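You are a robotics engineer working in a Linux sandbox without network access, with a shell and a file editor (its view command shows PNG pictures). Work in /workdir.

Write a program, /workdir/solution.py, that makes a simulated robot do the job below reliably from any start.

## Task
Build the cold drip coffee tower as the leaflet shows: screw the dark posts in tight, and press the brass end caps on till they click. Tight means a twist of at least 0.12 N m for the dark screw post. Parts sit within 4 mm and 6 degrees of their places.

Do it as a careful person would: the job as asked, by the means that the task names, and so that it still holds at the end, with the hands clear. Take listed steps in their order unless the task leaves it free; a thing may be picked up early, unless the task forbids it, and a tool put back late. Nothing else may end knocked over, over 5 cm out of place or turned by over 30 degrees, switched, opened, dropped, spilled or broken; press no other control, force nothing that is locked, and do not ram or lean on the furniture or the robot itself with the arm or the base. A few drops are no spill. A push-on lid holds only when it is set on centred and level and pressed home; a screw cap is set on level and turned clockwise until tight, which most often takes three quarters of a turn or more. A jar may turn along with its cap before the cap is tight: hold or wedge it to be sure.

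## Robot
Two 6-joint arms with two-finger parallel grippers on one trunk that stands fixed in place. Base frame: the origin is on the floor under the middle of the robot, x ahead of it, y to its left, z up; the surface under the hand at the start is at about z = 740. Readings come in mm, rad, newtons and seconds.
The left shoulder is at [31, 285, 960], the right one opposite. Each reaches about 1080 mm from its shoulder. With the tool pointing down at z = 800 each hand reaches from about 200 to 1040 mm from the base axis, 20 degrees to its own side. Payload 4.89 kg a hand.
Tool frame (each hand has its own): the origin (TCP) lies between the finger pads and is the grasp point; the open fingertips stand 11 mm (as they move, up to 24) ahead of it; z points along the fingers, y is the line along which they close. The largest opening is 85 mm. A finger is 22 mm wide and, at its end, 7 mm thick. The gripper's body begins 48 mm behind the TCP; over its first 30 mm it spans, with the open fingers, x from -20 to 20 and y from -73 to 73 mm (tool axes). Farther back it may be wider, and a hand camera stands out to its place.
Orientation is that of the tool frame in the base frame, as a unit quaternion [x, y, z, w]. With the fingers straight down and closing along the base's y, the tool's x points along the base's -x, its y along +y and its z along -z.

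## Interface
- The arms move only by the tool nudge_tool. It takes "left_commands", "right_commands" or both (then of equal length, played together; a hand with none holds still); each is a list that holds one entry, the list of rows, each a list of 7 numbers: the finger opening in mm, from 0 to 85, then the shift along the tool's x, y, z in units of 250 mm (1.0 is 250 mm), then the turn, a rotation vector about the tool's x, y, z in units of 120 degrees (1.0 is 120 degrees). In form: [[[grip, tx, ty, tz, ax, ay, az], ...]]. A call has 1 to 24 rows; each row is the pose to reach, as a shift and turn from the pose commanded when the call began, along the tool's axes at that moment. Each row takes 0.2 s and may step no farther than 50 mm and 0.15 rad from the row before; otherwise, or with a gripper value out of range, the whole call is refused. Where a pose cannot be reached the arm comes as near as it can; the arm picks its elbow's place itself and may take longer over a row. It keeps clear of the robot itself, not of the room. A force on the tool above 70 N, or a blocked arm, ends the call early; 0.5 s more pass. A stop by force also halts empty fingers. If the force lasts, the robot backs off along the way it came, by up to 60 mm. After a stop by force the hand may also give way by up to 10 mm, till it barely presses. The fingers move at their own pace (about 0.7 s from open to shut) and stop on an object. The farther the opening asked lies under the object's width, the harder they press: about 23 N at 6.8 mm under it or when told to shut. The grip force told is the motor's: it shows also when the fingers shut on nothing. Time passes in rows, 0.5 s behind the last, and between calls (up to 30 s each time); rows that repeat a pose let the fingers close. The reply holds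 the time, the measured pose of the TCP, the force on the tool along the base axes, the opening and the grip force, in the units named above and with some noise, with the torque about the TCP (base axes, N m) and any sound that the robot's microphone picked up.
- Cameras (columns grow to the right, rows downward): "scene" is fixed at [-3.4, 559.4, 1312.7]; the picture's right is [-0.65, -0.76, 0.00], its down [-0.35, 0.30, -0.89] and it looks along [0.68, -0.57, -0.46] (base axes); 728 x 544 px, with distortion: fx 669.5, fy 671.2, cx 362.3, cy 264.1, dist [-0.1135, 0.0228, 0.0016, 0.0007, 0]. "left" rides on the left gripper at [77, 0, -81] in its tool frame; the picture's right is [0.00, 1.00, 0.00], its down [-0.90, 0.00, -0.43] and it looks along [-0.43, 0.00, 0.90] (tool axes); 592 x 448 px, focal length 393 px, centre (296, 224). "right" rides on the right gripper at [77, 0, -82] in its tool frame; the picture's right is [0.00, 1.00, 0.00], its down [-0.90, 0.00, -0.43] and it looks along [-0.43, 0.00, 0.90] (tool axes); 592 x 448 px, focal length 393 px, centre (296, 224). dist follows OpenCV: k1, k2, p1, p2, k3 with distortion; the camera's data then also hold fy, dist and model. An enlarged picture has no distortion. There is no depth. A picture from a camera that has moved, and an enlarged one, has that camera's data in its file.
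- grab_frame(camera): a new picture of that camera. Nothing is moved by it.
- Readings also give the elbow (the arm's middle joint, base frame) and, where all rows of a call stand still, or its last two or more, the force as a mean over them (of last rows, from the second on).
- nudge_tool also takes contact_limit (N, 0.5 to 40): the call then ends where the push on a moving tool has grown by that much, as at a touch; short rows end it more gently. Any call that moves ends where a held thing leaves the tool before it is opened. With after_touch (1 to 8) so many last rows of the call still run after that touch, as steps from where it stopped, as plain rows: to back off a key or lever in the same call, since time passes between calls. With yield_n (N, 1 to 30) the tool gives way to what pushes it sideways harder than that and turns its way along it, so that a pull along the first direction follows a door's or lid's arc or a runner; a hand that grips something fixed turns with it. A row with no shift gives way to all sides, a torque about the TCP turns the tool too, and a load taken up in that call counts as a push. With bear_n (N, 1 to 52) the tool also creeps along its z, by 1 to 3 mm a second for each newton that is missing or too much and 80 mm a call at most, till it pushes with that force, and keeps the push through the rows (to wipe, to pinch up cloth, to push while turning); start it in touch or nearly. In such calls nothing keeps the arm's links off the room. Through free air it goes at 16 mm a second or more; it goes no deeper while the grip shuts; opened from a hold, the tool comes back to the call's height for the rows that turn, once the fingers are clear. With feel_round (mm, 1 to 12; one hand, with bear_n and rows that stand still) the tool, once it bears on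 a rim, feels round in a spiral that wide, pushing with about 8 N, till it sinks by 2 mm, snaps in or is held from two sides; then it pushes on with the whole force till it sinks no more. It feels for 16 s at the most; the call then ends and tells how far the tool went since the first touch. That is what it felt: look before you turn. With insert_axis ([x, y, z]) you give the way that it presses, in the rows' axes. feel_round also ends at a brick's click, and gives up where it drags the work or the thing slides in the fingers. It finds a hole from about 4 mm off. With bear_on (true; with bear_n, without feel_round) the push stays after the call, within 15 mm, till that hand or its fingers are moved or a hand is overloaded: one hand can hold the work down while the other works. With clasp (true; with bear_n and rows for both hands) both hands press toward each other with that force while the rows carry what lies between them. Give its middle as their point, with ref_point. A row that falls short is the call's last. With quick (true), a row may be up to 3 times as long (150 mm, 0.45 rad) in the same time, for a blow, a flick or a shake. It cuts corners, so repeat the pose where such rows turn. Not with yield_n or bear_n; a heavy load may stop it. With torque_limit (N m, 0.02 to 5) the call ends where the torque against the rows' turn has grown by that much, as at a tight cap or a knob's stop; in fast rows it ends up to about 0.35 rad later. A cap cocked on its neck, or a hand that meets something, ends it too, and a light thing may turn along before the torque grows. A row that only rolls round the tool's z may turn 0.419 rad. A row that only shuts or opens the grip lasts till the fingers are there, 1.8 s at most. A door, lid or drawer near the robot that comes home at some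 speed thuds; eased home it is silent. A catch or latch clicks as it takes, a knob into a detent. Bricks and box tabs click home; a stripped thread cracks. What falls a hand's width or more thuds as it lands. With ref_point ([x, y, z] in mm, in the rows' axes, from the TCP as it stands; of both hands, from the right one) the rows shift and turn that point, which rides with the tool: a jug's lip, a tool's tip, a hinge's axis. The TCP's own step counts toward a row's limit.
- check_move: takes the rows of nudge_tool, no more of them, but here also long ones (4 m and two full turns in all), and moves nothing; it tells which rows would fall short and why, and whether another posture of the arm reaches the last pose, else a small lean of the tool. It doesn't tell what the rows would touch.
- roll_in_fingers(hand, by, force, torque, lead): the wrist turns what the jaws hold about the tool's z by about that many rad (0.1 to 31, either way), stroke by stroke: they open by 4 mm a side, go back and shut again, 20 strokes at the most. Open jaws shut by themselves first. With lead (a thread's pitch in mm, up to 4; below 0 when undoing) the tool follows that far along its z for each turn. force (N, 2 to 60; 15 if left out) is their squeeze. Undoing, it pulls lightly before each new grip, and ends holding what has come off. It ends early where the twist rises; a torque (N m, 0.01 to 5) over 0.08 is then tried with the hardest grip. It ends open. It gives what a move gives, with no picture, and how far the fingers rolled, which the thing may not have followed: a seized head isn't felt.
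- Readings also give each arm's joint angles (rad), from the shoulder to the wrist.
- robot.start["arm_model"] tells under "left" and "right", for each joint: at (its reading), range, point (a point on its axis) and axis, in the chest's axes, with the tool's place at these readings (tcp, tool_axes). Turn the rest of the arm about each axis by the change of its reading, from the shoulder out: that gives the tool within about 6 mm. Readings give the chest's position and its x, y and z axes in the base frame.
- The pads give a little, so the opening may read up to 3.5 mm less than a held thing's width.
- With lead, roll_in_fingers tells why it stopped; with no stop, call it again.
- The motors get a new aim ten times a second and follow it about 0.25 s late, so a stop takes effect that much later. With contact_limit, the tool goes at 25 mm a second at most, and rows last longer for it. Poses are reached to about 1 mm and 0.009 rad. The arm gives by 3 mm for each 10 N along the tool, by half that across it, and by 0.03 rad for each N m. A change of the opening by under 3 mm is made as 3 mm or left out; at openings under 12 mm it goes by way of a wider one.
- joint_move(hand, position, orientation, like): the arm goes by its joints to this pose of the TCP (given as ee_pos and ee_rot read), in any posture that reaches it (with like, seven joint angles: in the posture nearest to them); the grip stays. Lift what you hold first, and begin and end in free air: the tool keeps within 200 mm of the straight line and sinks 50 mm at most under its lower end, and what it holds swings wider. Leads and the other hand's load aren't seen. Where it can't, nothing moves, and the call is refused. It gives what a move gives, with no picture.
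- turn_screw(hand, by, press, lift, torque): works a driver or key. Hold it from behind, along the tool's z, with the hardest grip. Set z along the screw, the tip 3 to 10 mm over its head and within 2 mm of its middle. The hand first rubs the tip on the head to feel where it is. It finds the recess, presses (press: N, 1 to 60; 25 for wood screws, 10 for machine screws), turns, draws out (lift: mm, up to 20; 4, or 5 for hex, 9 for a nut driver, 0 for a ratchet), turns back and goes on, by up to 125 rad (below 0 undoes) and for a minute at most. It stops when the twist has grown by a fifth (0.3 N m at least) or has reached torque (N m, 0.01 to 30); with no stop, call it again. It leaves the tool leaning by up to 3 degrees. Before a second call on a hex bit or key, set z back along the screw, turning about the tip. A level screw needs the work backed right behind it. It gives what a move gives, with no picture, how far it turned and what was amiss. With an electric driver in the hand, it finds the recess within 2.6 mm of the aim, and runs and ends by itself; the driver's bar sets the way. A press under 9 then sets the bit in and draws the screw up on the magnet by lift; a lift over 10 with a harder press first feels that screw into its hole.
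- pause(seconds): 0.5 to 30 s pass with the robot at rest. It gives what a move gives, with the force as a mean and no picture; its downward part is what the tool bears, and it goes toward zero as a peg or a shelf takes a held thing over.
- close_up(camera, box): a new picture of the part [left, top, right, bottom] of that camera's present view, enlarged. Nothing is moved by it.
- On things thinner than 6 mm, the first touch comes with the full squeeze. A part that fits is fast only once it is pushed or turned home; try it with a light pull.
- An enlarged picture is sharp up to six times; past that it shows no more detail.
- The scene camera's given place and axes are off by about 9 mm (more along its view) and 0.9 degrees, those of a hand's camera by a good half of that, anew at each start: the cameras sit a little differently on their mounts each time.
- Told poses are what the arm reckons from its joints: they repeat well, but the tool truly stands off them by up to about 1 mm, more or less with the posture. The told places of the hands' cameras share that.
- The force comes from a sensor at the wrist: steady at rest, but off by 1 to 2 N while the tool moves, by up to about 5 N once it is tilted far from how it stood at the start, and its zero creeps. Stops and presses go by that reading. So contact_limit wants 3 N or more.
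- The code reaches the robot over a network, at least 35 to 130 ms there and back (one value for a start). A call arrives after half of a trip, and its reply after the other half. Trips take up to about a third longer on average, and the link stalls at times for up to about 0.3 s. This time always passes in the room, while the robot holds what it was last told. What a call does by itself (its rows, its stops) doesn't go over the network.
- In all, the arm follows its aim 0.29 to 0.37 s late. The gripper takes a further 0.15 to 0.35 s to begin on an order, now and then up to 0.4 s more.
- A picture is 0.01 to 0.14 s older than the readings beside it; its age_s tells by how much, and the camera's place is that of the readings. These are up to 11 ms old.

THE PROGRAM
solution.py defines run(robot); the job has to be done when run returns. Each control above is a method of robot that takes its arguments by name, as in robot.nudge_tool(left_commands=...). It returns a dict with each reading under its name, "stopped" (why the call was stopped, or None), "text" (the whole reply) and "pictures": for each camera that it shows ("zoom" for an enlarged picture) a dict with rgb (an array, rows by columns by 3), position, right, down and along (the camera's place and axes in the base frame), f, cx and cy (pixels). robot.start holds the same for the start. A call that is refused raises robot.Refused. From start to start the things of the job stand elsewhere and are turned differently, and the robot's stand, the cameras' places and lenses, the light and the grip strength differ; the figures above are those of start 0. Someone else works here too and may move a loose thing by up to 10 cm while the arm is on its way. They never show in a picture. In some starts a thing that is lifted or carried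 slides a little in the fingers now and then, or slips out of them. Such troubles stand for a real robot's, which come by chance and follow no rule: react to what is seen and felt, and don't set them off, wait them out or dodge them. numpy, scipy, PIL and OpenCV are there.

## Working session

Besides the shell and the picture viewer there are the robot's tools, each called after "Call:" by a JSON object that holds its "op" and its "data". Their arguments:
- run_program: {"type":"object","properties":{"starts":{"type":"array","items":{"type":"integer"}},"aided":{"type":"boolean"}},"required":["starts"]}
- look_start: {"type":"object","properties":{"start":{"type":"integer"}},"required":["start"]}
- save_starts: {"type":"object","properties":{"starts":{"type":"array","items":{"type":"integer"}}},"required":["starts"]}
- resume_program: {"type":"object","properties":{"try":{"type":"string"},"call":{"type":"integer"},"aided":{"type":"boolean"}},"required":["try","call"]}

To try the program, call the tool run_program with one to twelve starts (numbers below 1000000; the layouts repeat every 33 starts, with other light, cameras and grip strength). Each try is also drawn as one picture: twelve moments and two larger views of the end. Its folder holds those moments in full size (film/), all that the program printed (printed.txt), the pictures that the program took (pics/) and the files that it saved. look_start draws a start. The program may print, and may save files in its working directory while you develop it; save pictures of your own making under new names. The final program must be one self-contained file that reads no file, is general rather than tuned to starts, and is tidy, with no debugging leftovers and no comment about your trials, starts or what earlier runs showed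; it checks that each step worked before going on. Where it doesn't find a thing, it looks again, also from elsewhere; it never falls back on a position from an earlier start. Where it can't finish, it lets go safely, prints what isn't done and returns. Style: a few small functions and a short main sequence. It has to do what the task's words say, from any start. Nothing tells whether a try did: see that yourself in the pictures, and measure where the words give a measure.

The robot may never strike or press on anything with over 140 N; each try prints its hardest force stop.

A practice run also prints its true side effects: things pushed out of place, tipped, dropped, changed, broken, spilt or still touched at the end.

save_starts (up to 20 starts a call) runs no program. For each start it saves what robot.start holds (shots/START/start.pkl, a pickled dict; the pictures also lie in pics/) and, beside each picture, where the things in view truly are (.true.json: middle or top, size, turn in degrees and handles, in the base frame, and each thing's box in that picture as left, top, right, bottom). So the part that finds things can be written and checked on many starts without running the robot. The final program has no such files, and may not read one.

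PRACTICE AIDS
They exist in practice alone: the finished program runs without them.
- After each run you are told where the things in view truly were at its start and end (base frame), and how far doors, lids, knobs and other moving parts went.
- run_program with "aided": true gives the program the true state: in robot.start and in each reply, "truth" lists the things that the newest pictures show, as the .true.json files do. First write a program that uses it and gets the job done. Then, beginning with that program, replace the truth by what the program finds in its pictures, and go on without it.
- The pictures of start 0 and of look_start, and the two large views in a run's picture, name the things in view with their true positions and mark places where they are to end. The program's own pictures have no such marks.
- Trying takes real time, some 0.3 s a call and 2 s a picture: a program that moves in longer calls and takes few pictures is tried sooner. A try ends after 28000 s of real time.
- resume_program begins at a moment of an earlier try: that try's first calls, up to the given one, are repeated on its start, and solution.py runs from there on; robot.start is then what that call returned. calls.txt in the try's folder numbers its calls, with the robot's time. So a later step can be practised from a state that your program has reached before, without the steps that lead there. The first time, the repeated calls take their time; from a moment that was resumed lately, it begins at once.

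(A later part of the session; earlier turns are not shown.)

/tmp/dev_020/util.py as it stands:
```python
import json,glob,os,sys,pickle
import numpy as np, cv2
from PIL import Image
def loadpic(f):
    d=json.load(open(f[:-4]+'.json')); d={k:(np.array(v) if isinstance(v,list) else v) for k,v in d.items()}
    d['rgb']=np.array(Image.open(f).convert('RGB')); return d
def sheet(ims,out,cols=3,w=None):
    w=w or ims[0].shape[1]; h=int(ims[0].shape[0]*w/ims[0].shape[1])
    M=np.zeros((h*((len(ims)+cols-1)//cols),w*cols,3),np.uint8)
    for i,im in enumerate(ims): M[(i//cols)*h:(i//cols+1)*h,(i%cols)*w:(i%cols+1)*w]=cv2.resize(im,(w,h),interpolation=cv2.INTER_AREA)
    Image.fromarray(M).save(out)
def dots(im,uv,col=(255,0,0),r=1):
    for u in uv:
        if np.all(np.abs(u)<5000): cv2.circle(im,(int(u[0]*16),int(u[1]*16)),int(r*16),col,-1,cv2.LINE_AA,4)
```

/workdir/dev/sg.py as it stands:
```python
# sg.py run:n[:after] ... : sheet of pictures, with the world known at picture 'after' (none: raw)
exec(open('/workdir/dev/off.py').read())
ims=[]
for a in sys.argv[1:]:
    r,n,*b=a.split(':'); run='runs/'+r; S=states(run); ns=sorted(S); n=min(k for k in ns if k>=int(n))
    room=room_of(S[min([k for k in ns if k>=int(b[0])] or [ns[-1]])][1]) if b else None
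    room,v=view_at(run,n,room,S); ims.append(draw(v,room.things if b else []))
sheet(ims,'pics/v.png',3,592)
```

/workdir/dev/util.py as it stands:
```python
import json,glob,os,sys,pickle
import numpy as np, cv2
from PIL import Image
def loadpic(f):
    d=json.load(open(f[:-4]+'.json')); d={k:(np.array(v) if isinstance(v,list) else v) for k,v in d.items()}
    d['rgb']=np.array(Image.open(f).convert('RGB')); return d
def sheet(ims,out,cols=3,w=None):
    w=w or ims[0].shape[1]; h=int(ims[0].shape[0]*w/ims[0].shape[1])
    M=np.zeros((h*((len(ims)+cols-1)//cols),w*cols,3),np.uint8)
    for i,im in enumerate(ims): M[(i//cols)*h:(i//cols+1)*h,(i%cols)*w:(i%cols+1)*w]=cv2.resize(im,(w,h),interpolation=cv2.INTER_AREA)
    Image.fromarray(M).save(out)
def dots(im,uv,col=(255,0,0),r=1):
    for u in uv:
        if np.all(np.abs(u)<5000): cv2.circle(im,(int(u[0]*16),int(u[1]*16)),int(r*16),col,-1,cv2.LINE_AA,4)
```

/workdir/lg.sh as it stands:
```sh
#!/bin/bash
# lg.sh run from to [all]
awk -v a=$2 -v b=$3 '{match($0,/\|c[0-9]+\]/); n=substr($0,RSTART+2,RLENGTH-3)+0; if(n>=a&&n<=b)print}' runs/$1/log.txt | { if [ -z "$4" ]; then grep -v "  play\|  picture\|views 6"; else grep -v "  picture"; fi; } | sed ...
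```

```bash
cd /workdir && cat dev/hooks.py; cat dev/off.py
```

```text
# ================= dev hooks =================
import builtins, time, pickle, functools, traceback, os
_t0=time.time(); _S={'t':0,'pic':0,'room':None,'calls':0}
def log(*a):
    builtins.print('[%4.0f|%4.0f|c%d]'%(time.time()-_t0,_S['t'],_S['calls']),*a,file=open('log.txt','a'))
def print(*a): log('PRINT',*a); builtins.print(*a)
def P(T): return '(%.1f %.1f %.1f y%.1f t%.1f)'%(*T[:3,3],yaw_of(T)/DEG,tilt_of(T)/DEG)
def Q(h,T): q=h.config(T); return '(%.1f %.1f %.1f y%.0f t%.0f)'%(*q[:3],q[3]/DEG,q[4]/DEG)
def wrapf(name,fmt,owner=None):
    f=getattr(owner,name) if owner else globals()[name]
    def g(*a,**k):
        t=time.process_time(); r=f(*a,**k); m=fmt(r,*a,**k)
        if m: log(name,m,'%.1fs'%(time.process_time()-t) if time.process_time()-t>1 else '')
        return r
    setattr(owner,name,g) if owner else globals().__setitem__(name,g)
_read=Hand.read
def _rd(s,r): _read(s,r); _S['t']=r['t']; s.last=r
Hand.read=_rd
_play=Hand.play
def _pl(s,poses,**k):
    _S['calls']+=1
    try: return _play(s,poses,**k)
    finally:
        r=s.last
        log('  play',s.name[0],len(poses),k or '',Q(s,s.pose),'err',(s.pose-poses[-1])[:3,3].round(1),'g%.0f w%.1f sq%.0f'%(s.grip,s.width,s.squeeze),r[s.name+'_ft_force'],'tw',s.twist,r.get('heard') or '',(r['stopped'] or '')[-60:])
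Hand.play=_pl
KINDS={k.name:k for k in KIT+[BATTEN]}
def snap(room): return dict(things=[(t.kind.name,t.pose) for t in room.things],tower=[room.things.index(t) for t in room.tower()],table=room.table,floor=room.floor,
    seats=[(s.kind.name,s.offset,room.things.index(s.part) if s.part in room.things else None) for s in room.seats],
    hands=[dict(name=h.name,mount=h.mount,mount_error=h.mount_error,table_tint=h.table_tint,width=h.width,grip=h.grip,pose=h.pose,load=h.load and (h.load.kind.name,h.load.pose)) for h in room.hands])
_pic=Hand.picture
def _pi(s):
    _S['calls']+=1; r=s.robot.grab_frame(camera=s.name); v=View(s,r['pictures'][s.name]); _S['truth']=r.get('truth'); v.n=_S['calls']; log('  picture',s.name,v.n)
    pickle.dump((v.n,s.name,snap(_S['room'])),open('states.pkl','ab')); return v
Hand.picture=_pi
_ri=Room.__init__
def _rinit(s,r): _ri(s,r); _S['room']=s
Room.__init__=_rinit
_follow=follow
def follow(group,views,screens,freedom,pivot=None):
    b=group[0].pose; r=_follow(group,views,screens,freedom,pivot); a=group[0].pose
    if screens or not _S['room'].hands[0].load and not _S['room'].hands[1].load: log(' follow',group[0].kind.name,len(group),'views',len(views),'score %.2f'%r,'moved',(apply(a,group[0].kind.middle)-apply(b,group[0].kind.middle)).round(1),(turn_of(a@inv(b))/DEG).round(1),P(a),terr(group[0])); return r
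wrapf('find',lambda r,kind,views,table,known,*a,**k:kind.name+' '+(P(r.pose)+' %.2f'%match([r],facing(r,views),known) if r else 'NONE'))
wrapf('calibrate',lambda r,h,*a:'%s %s %s'%(h.name,h.mount_error[:3,3].round(1),(turn_of(h.mount_error)/DEG).round(2)))
wrapf('best_plan',lambda p,room,parts,goal,*a:(parts[0].thing.kind.name if parts else '')+(' cost %.1f %s w%.0f hc%.1f from %s pick %s lift %d place %s drop %d stroke %.1f'%(p.cost,p.hand.name,p.hold.width,p.hold.cost,P(p.thing.pose),Q(p.hand,p.pick),p.lift,Q(p.hand,p.place),p.drop,p.stroke) if p else ' NONE'))
wrapf('lower',lambda r,*a:'high %.1f'%r)
wrapf('press_home',lambda r,*a:str(r))
wrapf('screw_tight',lambda r,h,*a:'done twist %.2f'%h.twist)
wrapf('install',lambda r,room,plan,seat:'DONE '+seat.kind.name+' '+P(seat.part.pose))
wrapf('set_aside',lambda r,room,t,*a:t.kind.name+' '+str(r))
def terr(t):
    T=_S.get('truth')
    if not T: return ''
    T=T['things'] if isinstance(T,dict) else T
    x=min(T,key=lambda x:norm(t.middle-x['centre'])); d=x['centre']-t.middle
    return 'TRUE%s t%s'%(d.round(1),x.get('tilt')) if norm(d)<30 else ''
def _slid(r,h,v):
    h0=Thing(r.kind,v.tool@h.first_sight[1]); sw=turn_of(inv(h.first_sight[1])@h.load.pose)[1]/DEG; return '%s slid %.1f nominal %s'%(r.kind.name,h.slide,terr(h0))+(' swing %.0f'%sw if abs(sw)>.1 else '')
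wrapf('inspect_load',_slid)
wrapf('swing_of',lambda r,p,v:'%.0f match %.2f -> %.2f %s'%(r[1]/DEG,match([p],[v],[]),match([r[0]],[v],[]),terr(r[0])))
wrapf('in_the_way',lambda r,room,t:t.kind.name if r else '')
_run=run
def run(robot):
    try: (globals().get('DEVRUN') or _run)(robot)
    except BaseException: log(traceback.format_exc()); raise
    import resource; log('peak MB',resource.getrusage(resource.RUSAGE_SELF).ru_maxrss//1024)
import glob,sys,time
for m in sorted(glob.glob('/workdir/dev/p[1-7]_*.py')): exec(compile(open(m).read(),m,'exec'))
exec(open('/workdir/dev/util.py').read())
sys.path.insert(0,'/workdir'); from truth import truth
KINDS={k.name:k for k in KIT+[BATTEN]}
def P(T): return '(%.1f %.1f %.1f y%.1f t%.1f)'%(*T[:3,3],yaw_of(T)/DEG,tilt_of(T)/DEG)
def states(run):
    f=open(run+'/states.pkl','rb'); out={}
    while True:
        try: n,name,s=pickle.load(f); out[n]=(name,s)
        except EOFError: return out
def room_of(s):
    r=Room.__new__(Room); r.things=[Thing(KINDS[k],T) for k,T in s['things']]; r.table=s['table']; r.floor=s['floor']; r.hands=[]; r.measured_by=None; r.seats=[]; r.tried=[]
    for k,o,i in s['seats']:
        q=Seat(KINDS[k],o[:3,3]); q.part=None if i is None else r.things[i]; r.seats.append(q)
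    for d in s['hands']:
        h=Hand.__new__(Hand); h.__dict__.update(d); h.side=1 if h.name=='left' else -1; h.force=np.zeros(3); h.load=d['load'] and Thing(KINDS[d['load'][0]],d['load'][1]); r.hands.append(h)
    return r
def picfile(run,n):
    S=sorted(states(run)); F=[f for f in sorted(glob.glob(run+'/pics/*.png'),key=lambda f:int(os.path.basename(f).split('_')[0])) if '/000_' not in f]
    return F[S.index(n)]
def view_at(run,n,room=None,S=None):
    S=S or states(run); name,s=S[n]; room=room or room_of(s); h=[h for h in room.hands if h.name==name][0]
    w=h.width; h.width=[d for d in s['hands'] if d['name']==name][0]['width']
    F=[f for f in sorted(glob.glob(run+'/pics/*.png'),key=lambda f:int(os.path.basename(f).split('_')[0])) if '/000_' not in f]
    p=loadpic(F[sorted(S).index(n)]); v=View(h,p); v.rgb=p['rgb']; v.n=n; h.width=w
    return room,v
def draw(v,things,screens=None,col=(255,0,0),im=None,k=1):
    im=cv2.resize(v.rgb,None,fx=k,fy=k,interpolation=cv2.INTER_CUBIC) if im is None else im
    for e in edges_in(things,[v],things if screens is None else screens): dots(im,(e.at+.5)*k-.5,col,0.8)
    cv2.putText(im,str(v.n),(5,18),0,.6,(255,255,0),2)
    return im
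def crop(v,im,p,size,k=1):
    u=v.pixels(p)*k; s=int(size*k); M=np.float32([[1,0,s-u[0]],[0,1,s-u[1]]])
    return cv2.warpAffine(im,M,(2*s,2*s))
```

```bash
cd /workdir && ./lg.sh 022_start13 290 297 all | cut -c1-200; python dev/sg.py 022_start13:336:345 022_start13:338:345 022_start13:341:345
```

```text
c290] play l 1 (751.0 71.8 858.8 y-48 t1) err g34 w34.5 sq0 [0.0, 0.0, 0.9] tw 0.02 
c291] play l 11 {'contact_limit': 15} (750.2 71.9 929.0 y-48 t1) err [-0.4 -0.4 0.2] g34 w34.5 sq0 [0.2, 0.2, 0.0] tw 0.0 
c292] follow base 3 0.82 moved [-1.4 2.5 0. ] [ 0. 0. -0.2] (793.3 2.4 740.0 y-26.1 t0.0) TRUE[ 0.7 -2.4 0. ] t0
c292] follow dark post 1 0.63 moved [-0.7 2.4 0. ] (748.8 74.3 752.0 y-25.9 t0.0) TRUE[ 1.2 -2.3 0. ] t0
c292] install DONE dark post (748.4 74.5 752.0 y-26.1 t0.0) 1.7s
c292] best_plan dark post cost 9.1 right w22 hc0.4 from (741.7 197.4 815.3 y161.6 t121.4) pick (669.8 221.6 786.4 y161 t-61) lift 75 place (706.0 -20.8 831.9 y79 t60) drop 55 
c293] play l 16 (451.9 451.1 1150.2 y-0 t0) err [1.9 1.1 0.2] g34 w34.5 sq0 [0.5, -0.3, 0.3] tw 0.02 
c294] play r 16 (722.7 2.7 971.9 y0 t-0) err [-0.7 0.6 -2.2] g85 w85.3 sq0 [0.1, -0.7, -0.1] tw 0.01 
c295] follow base 4 0.82 moved [ 1.7 -2.1 0. ] [ 0. 0. -0.2] (795.0 0.3 740.0 y-26.3 t0.0) TRUE[-1. -0.3 0. ] t0
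c296] play r 1 (722.7 2.4 972.4 y0 t-0) err [ 0. -0.3 0.5] g35 w35.1 sq0 [0.0, -0.5, 0.2] tw 0.01 
c296] PRINT Trouble: the right hand has no free way.
c297] play r 1 (722.7 2.4 972.3 y0 t-0) err [ 0. 0. -0.1] g85 w85.3 sq0 [0.3, -0.6, 0.2] tw 0.0 
```

View /workdir/pics/v.png

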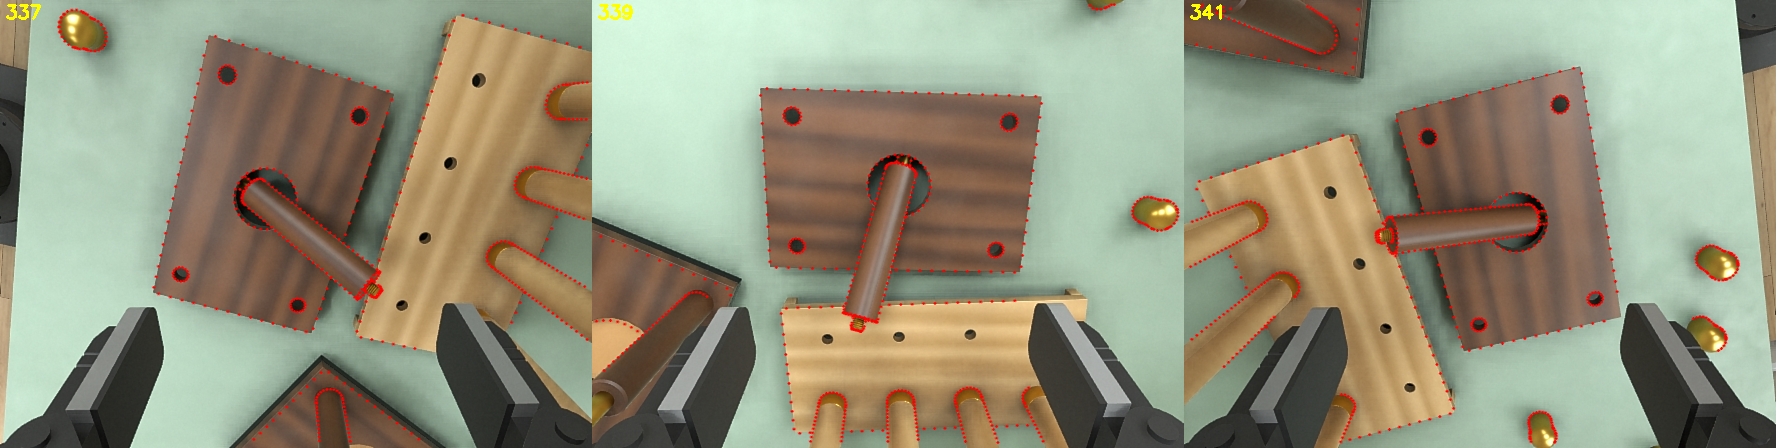

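```bash
cd /workdir && ./lg.sh 022_start12 866 931 all | grep -v "play . 1[0-9] (\|play . [5-9] (" | cut -c1-210 | tail -22; python dev/sg.py 022_start12:918:925 022_start12:922:925 022_start12:926:927
```

```text
c919] best_plan lid cost 10.7 right w58 hc4.8 from (614.8 -179.9 771.3 y-153.8 t133.5) pick (621.8 -186.1 780.0 y-5 t-7) lift 35 place (637.2 -480.0 782.9 y-180 t-2) drop 35 s
c919] best_plan lid cost 10.4 right w58 hc4.8 from (614.8 -179.9 771.3 y-153.8 t133.5) pick (621.8 -186.1 780.0 y-5 t-7) lift 35 place (634.6 -484.5 782.9 y120 t-2) drop 35 st
c919] best_plan lid cost 10.2 right w58 hc4.8 from (614.8 -179.9 771.3 y-153.8 t133.5) pick (621.8 -186.1 780.0 y-5 t-7) lift 35 place (634.6 -475.5 782.9 y-120 t-2) drop 35 s
c919] best_plan lid cost 10.2 right w58 hc4.8 from (614.8 -179.9 771.3 y-153.8 t133.5) pick (621.8 -186.1 780.0 y-5 t-7) lift 35 place (629.4 -484.5 782.9 y60 t-2) drop 35 str
c919] best_plan lid cost 10.1 right w58 hc4.8 from (614.8 -179.9 771.3 y-153.8 t133.5) pick (621.8 -186.1 780.0 y-5 t-7) lift 35 place (629.4 -475.5 782.9 y-60 t-2) drop 35 st
c919] best_plan lid cost 10.1 right w58 hc4.8 from (614.8 -179.9 771.3 y-153.8 t133.5) pick (621.8 -186.1 780.0 y-5 t-7) lift 35 place (626.8 -480.0 782.9 y-0 t-2) drop 35 str
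c919] best_plan lid cost 13.4 left w58 hc4.5 from (614.8 -179.9 771.3 y-153.8 t133.5) pick (609.3 -182.4 777.1 y66 t38) lift 35 place (619.7 480.0 778.2 y0 t-43) drop 35 strok
c919] best_plan lid cost 13.7 left w58 hc4.5 from (614.8 -179.9 771.3 y-153.8 t133.5) pick (609.3 -182.4 777.1 y66 t38) lift 35 place (610.8 464.7 778.2 y120 t43) drop 35 stro
c919] best_plan lid cost 13.4 left w58 hc4.5 from (614.8 -179.9 771.3 y-153.8 t133.5) pick (609.3 -182.4 777.1 y66 t38) lift 35 place (610.8 495.3 778.2 y60 t-43) drop 35 stro
c919] best_plan lid cost 13.2 right w58 hc4.5 from (614.8 -179.9 771.3 y-153.8 t133.5) pick (609.3 -182.4 777.1 y66 t38) lift 35 place (593.2 464.7 778.2 y60 t43) drop 35 stro
c919] best_plan lid cost 13.9 left w58 hc4.5 from (614.8 -179.9 771.3 y-153.8 t133.5) pick (609.3 -182.4 777.1 y66 t38) lift 35 place (593.2 495.3 778.2 y120 t-43) drop 35 str
c919] best_plan lid cost 14.3 left w58 hc4.5 from (614.8 -179.9 771.3 y-153.8 t133.5) pick (609.3 -182.4 777.1 y66 t38) lift 35 place (584.3 480.0 778.2 y-0 t43) drop 35 strok
c921] play l 1 (452.5 452.3 1150.2 y-0 t-0) err [ 0.2 -0.1 0.1] g71 w71.3 sq0 [0.3, -0.5, -1.9] tw 0.02 
c922] play l 4 (453.1 452.4 1095.7 y-0 t-0) err [0.6 0.1 0.4] g71 w71.3 sq0 [-0.3, -0.7, -1.7] tw 0.03 
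c925] play l 13 {'contact_limit': 12} (563.7 -204.2 825.2 y66 t38) err [ 0.4 -0.5 -0.1] g71 w71.3 sq0 [1.1, -0.7, -0.6] tw 0.13 
c926] follow lid 1 0.72 moved [-0.8 -2. -0.1] [ 0.2 -0.4 -0.3] (613.9 -181.9 771.1 y-154.1 t133.1) TRUE[ 1.5 0.6 -0.1] t134
c927] play l 7 {'contact_limit': 12} (578.2 -198.4 807.7 y66 t39) err [-0.3 -0.3 0.1] g71 w71.3 sq0 [0.8, -1.0, -1.0] tw 0.16 
c928] play l 14 {'contact_limit': 8} (607.9 -183.5 777.1 y66 t39) err [-0.4 0.9 0.3] g71 w71.3 sq0 [1.7, -1.5, -1.0] tw 0.23 
c929] play l 1 (607.9 -183.5 777.1 y66 t39) err g54 w55.2 sq0 [1.7, -1.4, -1.2] tw 0.23 
c929] PRINT Trouble: the fingers did not close on the lid.
c930] play l 1 (607.9 -183.5 777.1 y66 t39) err g68 w68.1 sq0 [1.6, -1.4, -1.1] tw 0.22 
c931] play l 11 {'contact_limit': 15} (561.3 -204.9 824.7 y66 t39) err [ 0.1 -0.1 -0.1] g68 w68.1 sq0 [1.3, -0.8, -1.4] tw 0.13 
```

View /workdir/pics/v.png

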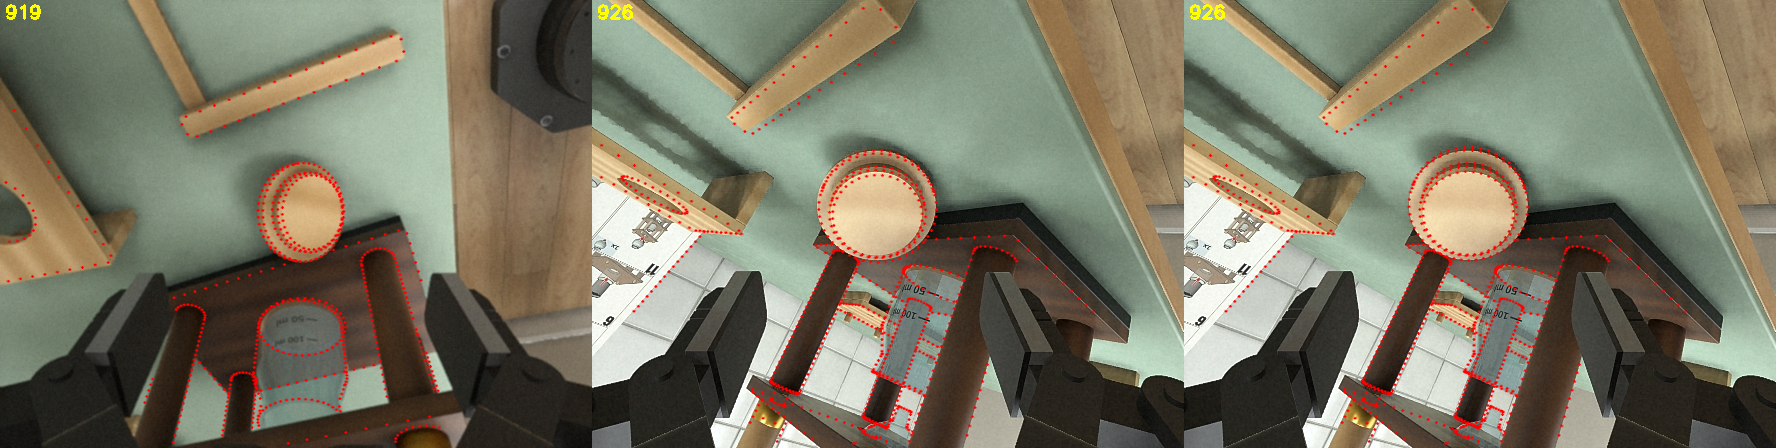

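```bash
cd /workdir && ./lg.sh 022_start24 725 992 | grep -v "follow base\|best_plan.*NONE" | cut -c1-170 | tail -60
```

```text
c729] TUMBLE screen (744.5 -50.6 974.1 y-18.8 t0.4)
c730] PRINT Trouble: the part slipped out of the fingers.
c769] find screen (745.3 -49.7 740.0 y0.0 t0.0) 0.92 
c777] find screen (745.5 -49.6 740.0 y0.0 t0.0) 0.91 1.0s
c777] best_plan screen cost 4.1 left w12 hc3.2 from (745.5 -49.6 740.0 y0.0 t0.0) pick (741.6 -47.3 778.7 y-30 t15) lift 35 place (885.7 48.4 977.7 y-19 t15) drop 35 stro
c784] follow screen 1 0.70 moved [-1.1 0.4 0. ] (744.3 -49.1 740.0 y0.0 t0.0) TRUE[ 1.7 -0.9 -0.5] t0
c792] inspect_load screen slid 0.0 nominal TRUE[ 2.8 -1. 0.2] t0 
c792] follow basket 1 0.66 moved [-0.1 -0. 0. ] (888.2 48.0 879.0 y-3.6 t0.0) TRUE[ 1.8 -1. 0. ] t0
c795] lower high -0.5 
c798] follow screen 1 0.85 moved [ 1.8 -0.3 0. ] (890.0 47.6 939.0 y-3.6 t0.0) TRUE[ 1. -0.6 0.5] t0
c798] install DONE screen (890.0 47.6 939.0 y-3.6 t0.0) 1.6s
c798] best_plan pale post cost 1.4 left w22 hc0.2 from (863.9 335.0 760.0 y91.4 t0.0) pick (856.4 339.1 856.4 y-29 t30) lift 55 place (956.5 90.4 971.4 y-19 t30) drop 65 
c803] follow pale post 1 0.70 moved [-1.5 0.9 0. ] (862.4 335.9 760.0 y91.4 t0.0) TRUE[ 2.6 -0.9 -0.5] t0
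c813] inspect_load pale post slid -1.0 nominal TRUE[ 3.5 -0.7 0.5] t0 1.8s
c818] lower high 0.6 
c821] follow pale post 1 0.80 moved [ 0.8 -0.1 0. ] (965.1 87.4 875.0 y-3.6 t0.0) TRUE[ 0.9 -0.4 0.5] t0
c821] install DONE pale post (964.2 85.8 875.0 y-3.6 t0.0) 2.8s
c821] best_plan pale post cost 1.9 left w22 hc0.0 from (865.2 279.0 760.0 y91.4 t0.0) pick (857.6 280.9 860.2 y-14 t45) lift 55 place (951.1 -1.5 975.2 y-19 t45) drop 65 
c826] follow pale post 1 0.70 moved [-2.5 0.9 0. ] (862.7 279.9 760.0 y91.4 t0.0) TRUE[ 4.3 -0.9 -0.5] t0
c832] TUMBLE pale post (862.1 279.8 941.2 y-13.5 t0.3)
c833] PRINT Trouble: the part slipped out of the fingers.
c871] find pale post (865.0 279.5 760.0 y91.4 t0.0) 0.78 
c878] find pale post (865.3 279.5 760.0 y91.4 t0.0) 0.75 
c878] best_plan pale post cost 1.8 left w22 hc0.0 from (865.3 279.5 760.0 y91.4 t0.0) pick (857.7 281.4 860.2 y-14 t45) lift 55 place (951.5 -0.0 975.2 y-19 t45) drop 65 
c884] follow pale post 1 0.72 moved [-2.9 0.8 0. ] (862.4 280.3 760.0 y91.4 t0.0) TRUE[ 3.6 -1.3 -0.5] t0
c894] inspect_load pale post slid -1.5 nominal TRUE[ 3.8 -1. -0.4] t0 1.8s
c898] lower high 1.0 
c901] follow pale post 1 0.72 moved [ 0.5 -0.3 0. ] (959.3 -2.6 875.0 y-3.7 t0.0) TRUE[ 0.7 -0.4 0.5] t0
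c901] install DONE pale post (958.3 -2.3 875.0 y-4.3 t0.0) 3.3s
c901] best_plan pale post cost 0.3 left w22 hc0.0 from (866.6 223.3 760.0 y91.4 t0.0) pick (864.1 224.7 884.3 y-29 t15) lift 55 place (819.2 100.0 999.3 y-34 t15) drop 65
c906] follow pale post 1 0.73 moved [ 0.1 -0.2 0. ] (866.8 223.1 760.0 y91.4 t0.0) TRUE[ 1.2 -0.1 -0.5] t0
c915] inspect_load pale post slid 0.5 nominal TRUE[ 1.9 0.2 -0.8] t1 1.8s
c920] lower high -0.0 
c923] follow pale post 1 0.77 moved [0.1 0.3 0. ] (821.3 97.1 875.0 y-3.7 t0.0) TRUE[ 0.7 -0.1 0.5] t0
c923] install DONE pale post (821.1 96.6 875.0 y-3.7 t0.0) 2.9s
c923] best_plan pale post cost 0.3 left w22 hc0.0 from (868.1 167.3 760.0 y91.4 t0.0) pick (867.3 168.1 877.6 y-44 t15) lift 55 place (814.6 7.6 992.6 y-49 t15) drop 65 s
c929] follow pale post 1 0.72 moved [ 0.1 -0.1 0. ] (868.2 167.2 760.0 y91.4 t0.0) TRUE[ 0.8 -0.2 -0.5] t0
c938] inspect_load pale post slid 0.5 nominal TRUE[ 1.4 -0. -0.3] t0 1.9s
c943] lower high -0.4 
c946] follow pale post 1 0.81 moved [ 0. -0.8 0. ] (814.9 6.8 875.0 y-3.9 t0.0) TRUE[ 1.1 -0.8 0.5] t0
c946] install DONE pale post (814.9 7.8 875.0 y-3.9 t0.0) 3.0s
c946] best_plan plate cost 4.1 left w42 hc2.0 from (631.2 -254.9 754.0 y-83.4 t0.0) pick (671.6 -248.0 767.0 y-83 t16) lift 35 place (890.3 88.8 1024.0 y-4 t16) drop 45 s
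c951] follow plate 1 0.88 moved [-0.8 0.4 0. ] (630.4 -254.5 754.0 y-83.4 t0.0) TRUE[ 0.6 -0.5 0. ] t0
c961] inspect_load plate slid -2.0 nominal TRUE[ 0.4 -0.1 -1.3] t5 
c966] lower high 11.3 
c968] inspect_load plate slid 3.5 nominal TRUE[-0.2 0.2 -0.4] t8 
c973] lower high -inf 
c975] inspect_load plate slid -2.5 nominal TRUE[-1.2 -0.1 7.6] t9 
c978] lower high 8.0 
c980] inspect_load plate slid -2.0 nominal TRUE[-1.4 1.1 9.5] t10 
c986] lower high 4.2 
c989] follow plate 1 0.34 moved [ 3. -0.1 0. ] (892.8 47.6 1011.0 y-3.9 t0.0) TRUE[-2.8 0.4 11. ] t8
c991] follow plate 1 views 2 score 0.36 moved [-0.9 -1. 0. ] (889.7 46.0 1011.0 y-4.0 t0.0) TRUE[ 0.3 2. 11. ] t8
c991] PRINT Trouble: the plate is not seen in its place.
```

```bash
cd /workdir && ./lg.sh 022_start24 950 990 all | cut -c1-175; python dev/sg.py 022_start24:954:954 022_start24:961:962 022_start24:968:969 022_start24:975:976 022_start24:980:981 022_start24:989:989
```

```text
c950] play l 13 {'contact_limit': 12} (669.7 -228.1 833.9 y-84 t16) err [ 0.3 0.7 -0.3] g55 w55.1 sq0 [1.2, 0.3, 2.1] tw -0.04 
c951] follow plate 1 0.88 moved [-0.8 0.4 0. ] (630.4 -254.5 754.0 y-83.4 t0.0) TRUE[ 0.6 -0.5 0. ] t0
c952] play l 7 {'contact_limit': 12} (669.7 -235.9 810.2 y-84 t16) err [ 0.3 -0.7 -0. ] g55 w55.1 sq0 [0.9, 0.5, 2.3] tw -0.04 
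c953] play l 14 {'contact_limit': 8} (671.0 -246.6 767.0 y-83 t16) err [0.1 1. 0. ] g55 w55.1 sq0 [0.1, -0.1, 1.4] tw -0.01 
c954] play l 1 (671.1 -246.6 767.2 y-83 t16) err [0.1 0. 0.2] g38 w43.5 sq18 [-0.1, -0.3, 1.6] tw 0.0 
c956] play l 8 (671.1 -247.0 801.4 y-83 t16) err [ 0. -0.4 -0.8] g38 w43.5 sq18 [0.8, 0.2, 0.2] tw -0.06 
c957] play l 15 (671.2 -246.8 971.4 y-83 t16) err [0.1 0.2 0. ] g38 w43.5 sq18 [0.5, -0.3, 0.4] tw -0.04 
c958] play l 20 (792.2 -62.0 972.1 y-4 t16) err [ 0.3 -0.1 0.7] g38 w43.5 sq18 [1.4, 0.2, 0.3] tw -0.01 
c959] play l 9 (791.3 -61.2 1069.0 y-4 t16) err [-0.6 0.7 0. ] g38 w43.5 sq17 [1.3, 0.4, 0.0] tw -0.04 
c960] play l 15 (889.8 88.6 1068.8 y-4 t16) err [-0.5 -0.2 -0.2] g38 w42.9 sq17 [1.6, 0.2, 0.5] tw -0.02 
c961] inspect_load plate slid -2.0 nominal TRUE[ 0.4 -0.1 -1.3] t5 
c962] play l 3 (890.5 88.9 1066.9 y-4 t16) err [ 0.2 0.1 -0.1] g38 w42.9 sq16 [1.4, 0.6, 0.6] tw -0.03 
c963] play l 3 (890.4 89.1 1067.6 y-4 t16) err [0.1 0.3 0.6] g38 w42.9 sq15 [1.5, 0.0, 0.1] tw -0.01 
c964] play l 3 (890.2 88.5 1066.1 y-4 t16) err [-0.1 -0.3 -0.9] g38 w42.9 sq16 [1.8, 0.6, 0.1] tw -0.04 
c965] play l 16 {'contact_limit': 6} (890.7 88.2 1035.3 y-4 t16) err [ 0.4 -0.6 8.3] g38 w42.3 sq17 [1.4, 0.4, 0.0] tw -0.03 ose now lies on the row's line, as far along as th
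c966] play l 5 {'contact_limit': 6} (890.2 88.7 1033.3 y-4 t16) err [-0.1 -0.1 6.3] g38 w42.3 sq17 [1.5, 0.5, 0.7] tw -0.03 ose now lies on the row's line, as far along as the
c966] lower high 11.3 
c967] play l 8 (890.8 88.8 1067.3 y-4 t16) err [ 0.5 -0. 0.3] g38 w42.3 sq17 [1.9, 0.6, 0.1] tw -0.03 
c968] inspect_load plate slid 3.5 nominal TRUE[-0.2 0.2 -0.4] t8 
c969] play l 3 (890.3 88.6 1072.3 y-4 t16) err [-0. -0.2 -0.2] g38 w42.3 sq17 [1.5, 0.8, -0.6] tw -0.05 
c970] play l 3 (889.6 89.3 1072.6 y-4 t16) err [-0.7 0.5 0.1] g38 w42.3 sq17 [2.3, 0.5, -0.3] tw -0.02 
c971] play l 3 (890.3 88.5 1072.3 y-4 t16) err [-0. -0.3 -0.2] g38 w42.3 sq17 [2.0, 0.2, -0.5] tw -0.02 
c972] play l 16 {'contact_limit': 6} (890.5 89.1 1033.7 y-4 t16) err [0.2 0.3 1.2] g38 w42.3 sq17 [2.0, 0.4, 2.8] tw 0.0 
c973] play l 16 {'contact_limit': 5} (890.2 89.4 1017.3 y-4 t16) err [-0.1 0.6 -0.2] g38 w42.9 sq18 [1.9, 0.6, 4.0] tw -0.03 
c973] lower high -inf 
c974] play l 12 (890.3 88.3 1071.4 y-4 t16) err [-0. -0.5 -1.1] g38 w42.9 sq18 [2.0, 0.9, 0.4] tw -0.06 
c975] inspect_load plate slid -2.5 nominal TRUE[-1.2 -0.1 7.6] t9 
c976] play l 3 (888.5 89.1 1066.5 y-4 t16) err [0.1 0.1 0. ] g38 w42.9 sq18 [1.9, 0.6, 0.2] tw 0.0 
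c977] play l 16 {'contact_limit': 6} (888.2 88.3 1030.7 y-4 t16) err [-0.2 -0.7 4.2] g38 w43.2 sq19 [2.1, 0.9, 1.5] tw -0.04 ose now lies on the row's line, as far along as th
c978] play l 4 {'contact_limit': 6} (888.1 89.3 1029.5 y-4 t16) err [-0.3 0.3 3. ] g38 w43.2 sq19 [1.9, 0.6, 1.8] tw 0.0 ose now lies on the row's line, as far along as the to
c978] lower high 8.0 
c979] play l 9 (887.9 88.2 1066.6 y-4 t16) err [-0.5 -0.8 0.1] g38 w43.2 sq20 [1.8, 1.0, 0.6] tw -0.06 
c980] inspect_load plate slid -2.0 nominal TRUE[-1.4 1.1 9.5] t10 
c981] play l 3 (891.8 89.1 1066.8 y-4 t16) err [-0.5 0.4 -0.2] g38 w43.2 sq20 [0.9, 0.4, -0.1] tw -0.03 
c982] play l 3 (892.4 88.0 1067.2 y-4 t16) err [ 0.1 -0.7 0.2] g38 w43.2 sq19 [1.5, -0.1, -0.3] tw -0.01 
c983] play l 3 (892.8 88.3 1066.9 y-4 t16) err [ 0.5 -0.4 -0.1] g38 w43.2 sq19 [1.6, -0.1, 0.2] tw 0.0 
c984] play l 16 {'contact_limit': 6} (892.4 89.1 1028.5 y-4 t16) err [0.1 0.4 1.5] g38 w43.2 sq19 [1.4, 0.6, 4.9] tw -0.02 
c985] play l 16 {'contact_limit': 5} (891.7 89.3 1025.9 y-3 t16) err [-0.6 0.6 13.9] g38 w42.9 sq18 [1.6, 1.4, 2.0] tw 0.01 ose now lies on the row's line, as far along as the
c986] play l 14 {'contact_limit': 5} (891.5 89.4 1026.2 y-3 t16) err [-0.8 0.7 14.2] g38 w42.9 sq19 [2.2, 0.6, 1.8] tw 0.04 ose now lies on the row's line, as far along as the
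c986] lower high 4.2 
c987] play l 1 (892.0 88.7 1026.4 y-4 t16) err [ 0.5 -0.7 0.2] g56 w56.0 sq0 [1.4, 0.3, 1.7] tw -0.01 
c988] play l 11 {'contact_limit': 15} (872.7 90.2 1093.3 y-4 t16) err [-0.3 0.3 -0.5] g56 w56.0 sq0 [1.7, 0.8, 1.2] tw -0.04 
c989] follow base 10 0.55 moved [ 0.7 -0.7 0. ] [ 0. 0. -0.1] (890.5 47.0 740.0 y-4.0 t0.0) TRUE[ 0.5 -0. 0. ] t0
c989] follow plate 1 0.34 moved [ 3. -0.1 0. ] (892.8 47.6 1011.0 y-3.9 t0.0) TRUE[-2.8 0.4 11. ] t8
c990] play l 6 (776.9 46.2 1177.3 y-0 t20) err [-0.2 -0.4 -0.1] g56 w56.0 sq0 [1.2, 0.8, 1.7] tw -0.04 
```

View /workdir/pics/v.png

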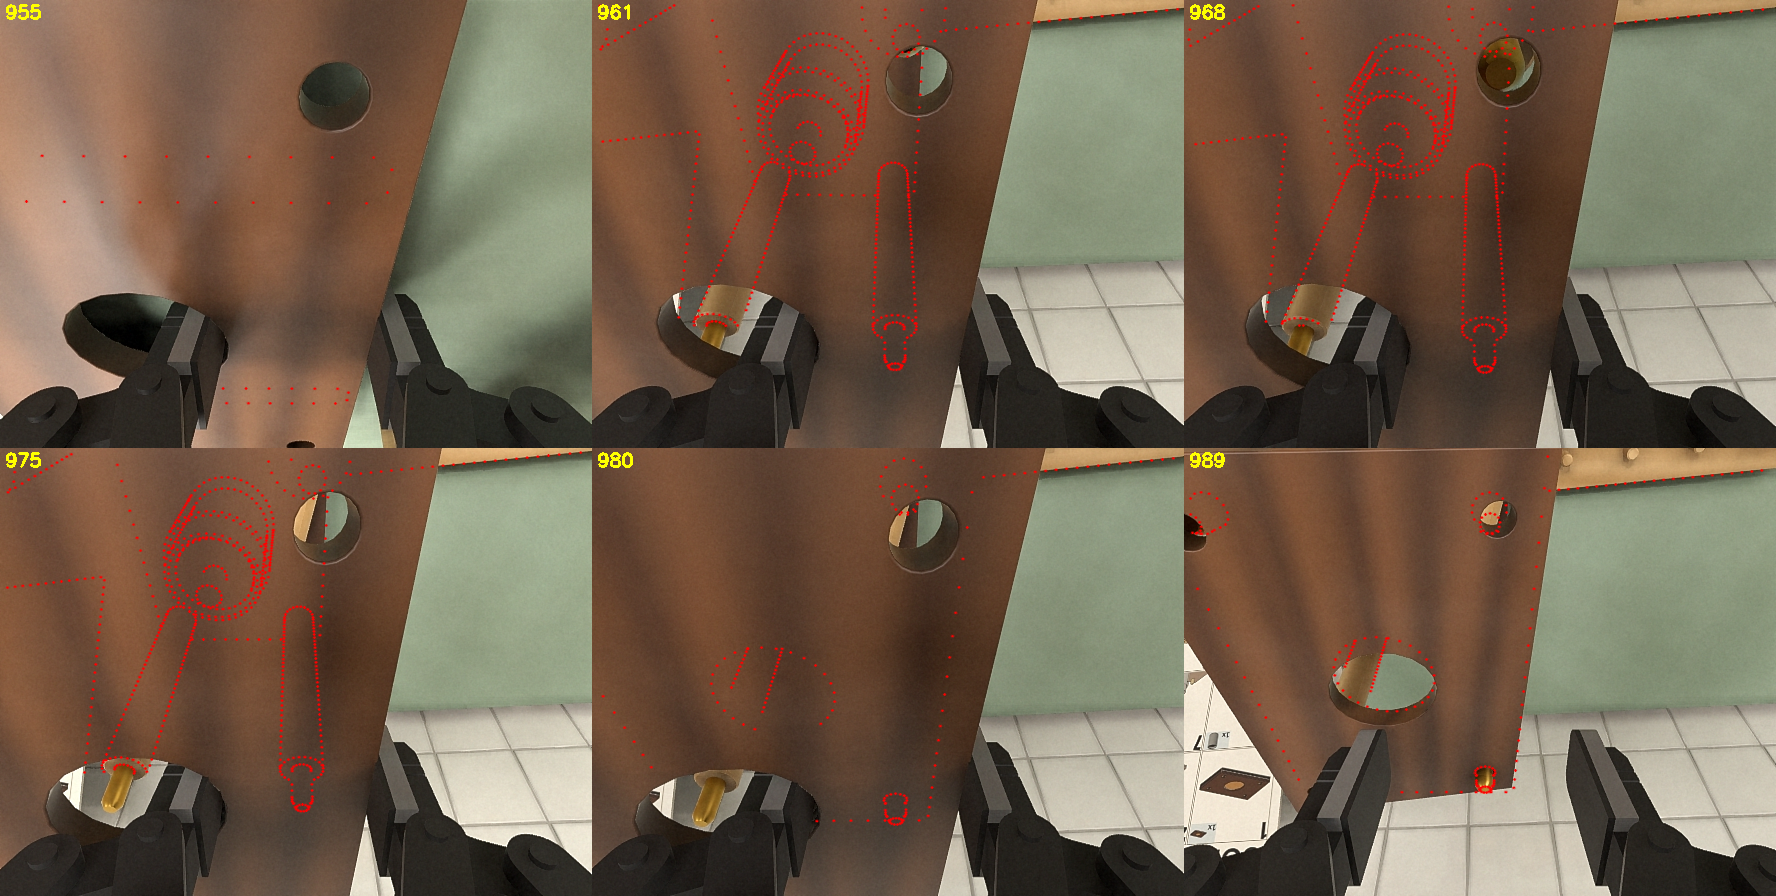

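```bash
cd /workdir && for r in runs/01[5-9]_* runs/02*; do echo -n "$(basename $r): "; grep -h "best_plan plate\|inspect_load plate" $r/log.txt | sed 's/.*best_plan plate cost [0-9.]* \([lr]\)[a-z]* \(w[0-9]*\) hc\([0-9.]*\).*pick ([^)]* \(t[-0-9]*\)).*/|\1 \2 \4:/; s/.*slid \([-0-9.]*\).* \(t[0-9]*\) .*/s\1,\2/; s/.*slid \([-0-9.]*\).*/s\1/' | cut -c1-20 | tr '\n' ' ' | cut -c1-200; echo; done 2>/dev/null | grep "|"
```

```text
017_start0: |r w42 t0: |r w42 t0: 
017_start1: |l w42 t0: |r w42 t0: 
018_start10: |r w42 t0: s2.5,t0 |r w72 t0: s-0.0,t1 
018_start15: |l w42 t0: s0.5,t0 |l w42 t0: s5.0,t0 
018_start2: |r w42 t0: s-0.0,t0 |r w42 t0: s-0.0,t0 
019_start2: |r w42 t0: s4.0,t0 
019_start4: |l w42 t0: s0.5,t0 |l w42 t0: s-0.0,t0 
020_start14: |r w42 t0: s0.5,t1 s5.0,t1 |r w42 t0: s0.0,t0 
020_start19: |r w42 t0: s0.0,t0 |r w72 t0: s0.0,t0 
020_start20: |l w42 t0: s0.5,t0 
020_start22: |r w42 t8: s0.0,t0 |r w72 t16: s0.0,t0 
020_start23: |l w42 t0: s6.5,t0 s6.5,t1 s6.5,t0 s6.5,t0 s6.5,t1 s6.5,t1 s6.5,t1 s6.5,t1 s6.5,t1 s6.5,t1 s6.5,t0 s6.5,t1 s6.5,t0 s7.0,t1 |r w42 t0: s0.5,t0 |r w42 t0: |r w42 t0: s2.5,t0 
020_start31: |r w42 t0: s0.0,t0 |r w42 t8: s0.0,t0 
020_start7: |r w42 t0: s0.5,t0 |l w42 t0: s0.0,t0 
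020_start8: |l w42 t0: s0.5,t1 |l w72 t0: s6.5,t0 
021_start11: |l w72 t-0: s0.0,t0 |r w42 t24: s-0.5,t1 
021_start12: |r w42 t0: s0.5,t0 
021_start3: |r w42 t0: |r w42 t0: s4.5,t0 
021_start5: |l w42 t0: s0.5,t0 
021_start6: |l w42 t0: |l w42 t0: s0.0,t0 |l w42 t0: s0.0,t0 
022_start12: |r w42 t0: s0.5,t0 |r w42 t0: s0.0,t0 
022_start16: |r w42 t0: |r w42 t0: s0.0,t1 
022_start17: |l w42 t0: s1.5,t0 s-0.5,t2 |r w42 t0: s0.0,t1 
022_start21: |r w72 t0: s3.0,t0 
022_start24: |l w72 t0: s0.0,t0 |l w42 t16: s-2.0,t5 s3.5,t8 s-2.5,t9 s-2.0,t10 
022_start5: |l w42 t0: |l w42 t0: s1.5,t1 s1.0,t0 |l w42 t0: s0.5,t0 
022_start9: |l w72 t0: s0.0,t0 s0.5,t0 s-1.0,t2 |l w42 t16: |l w42 t16: s0.5,t0 
```

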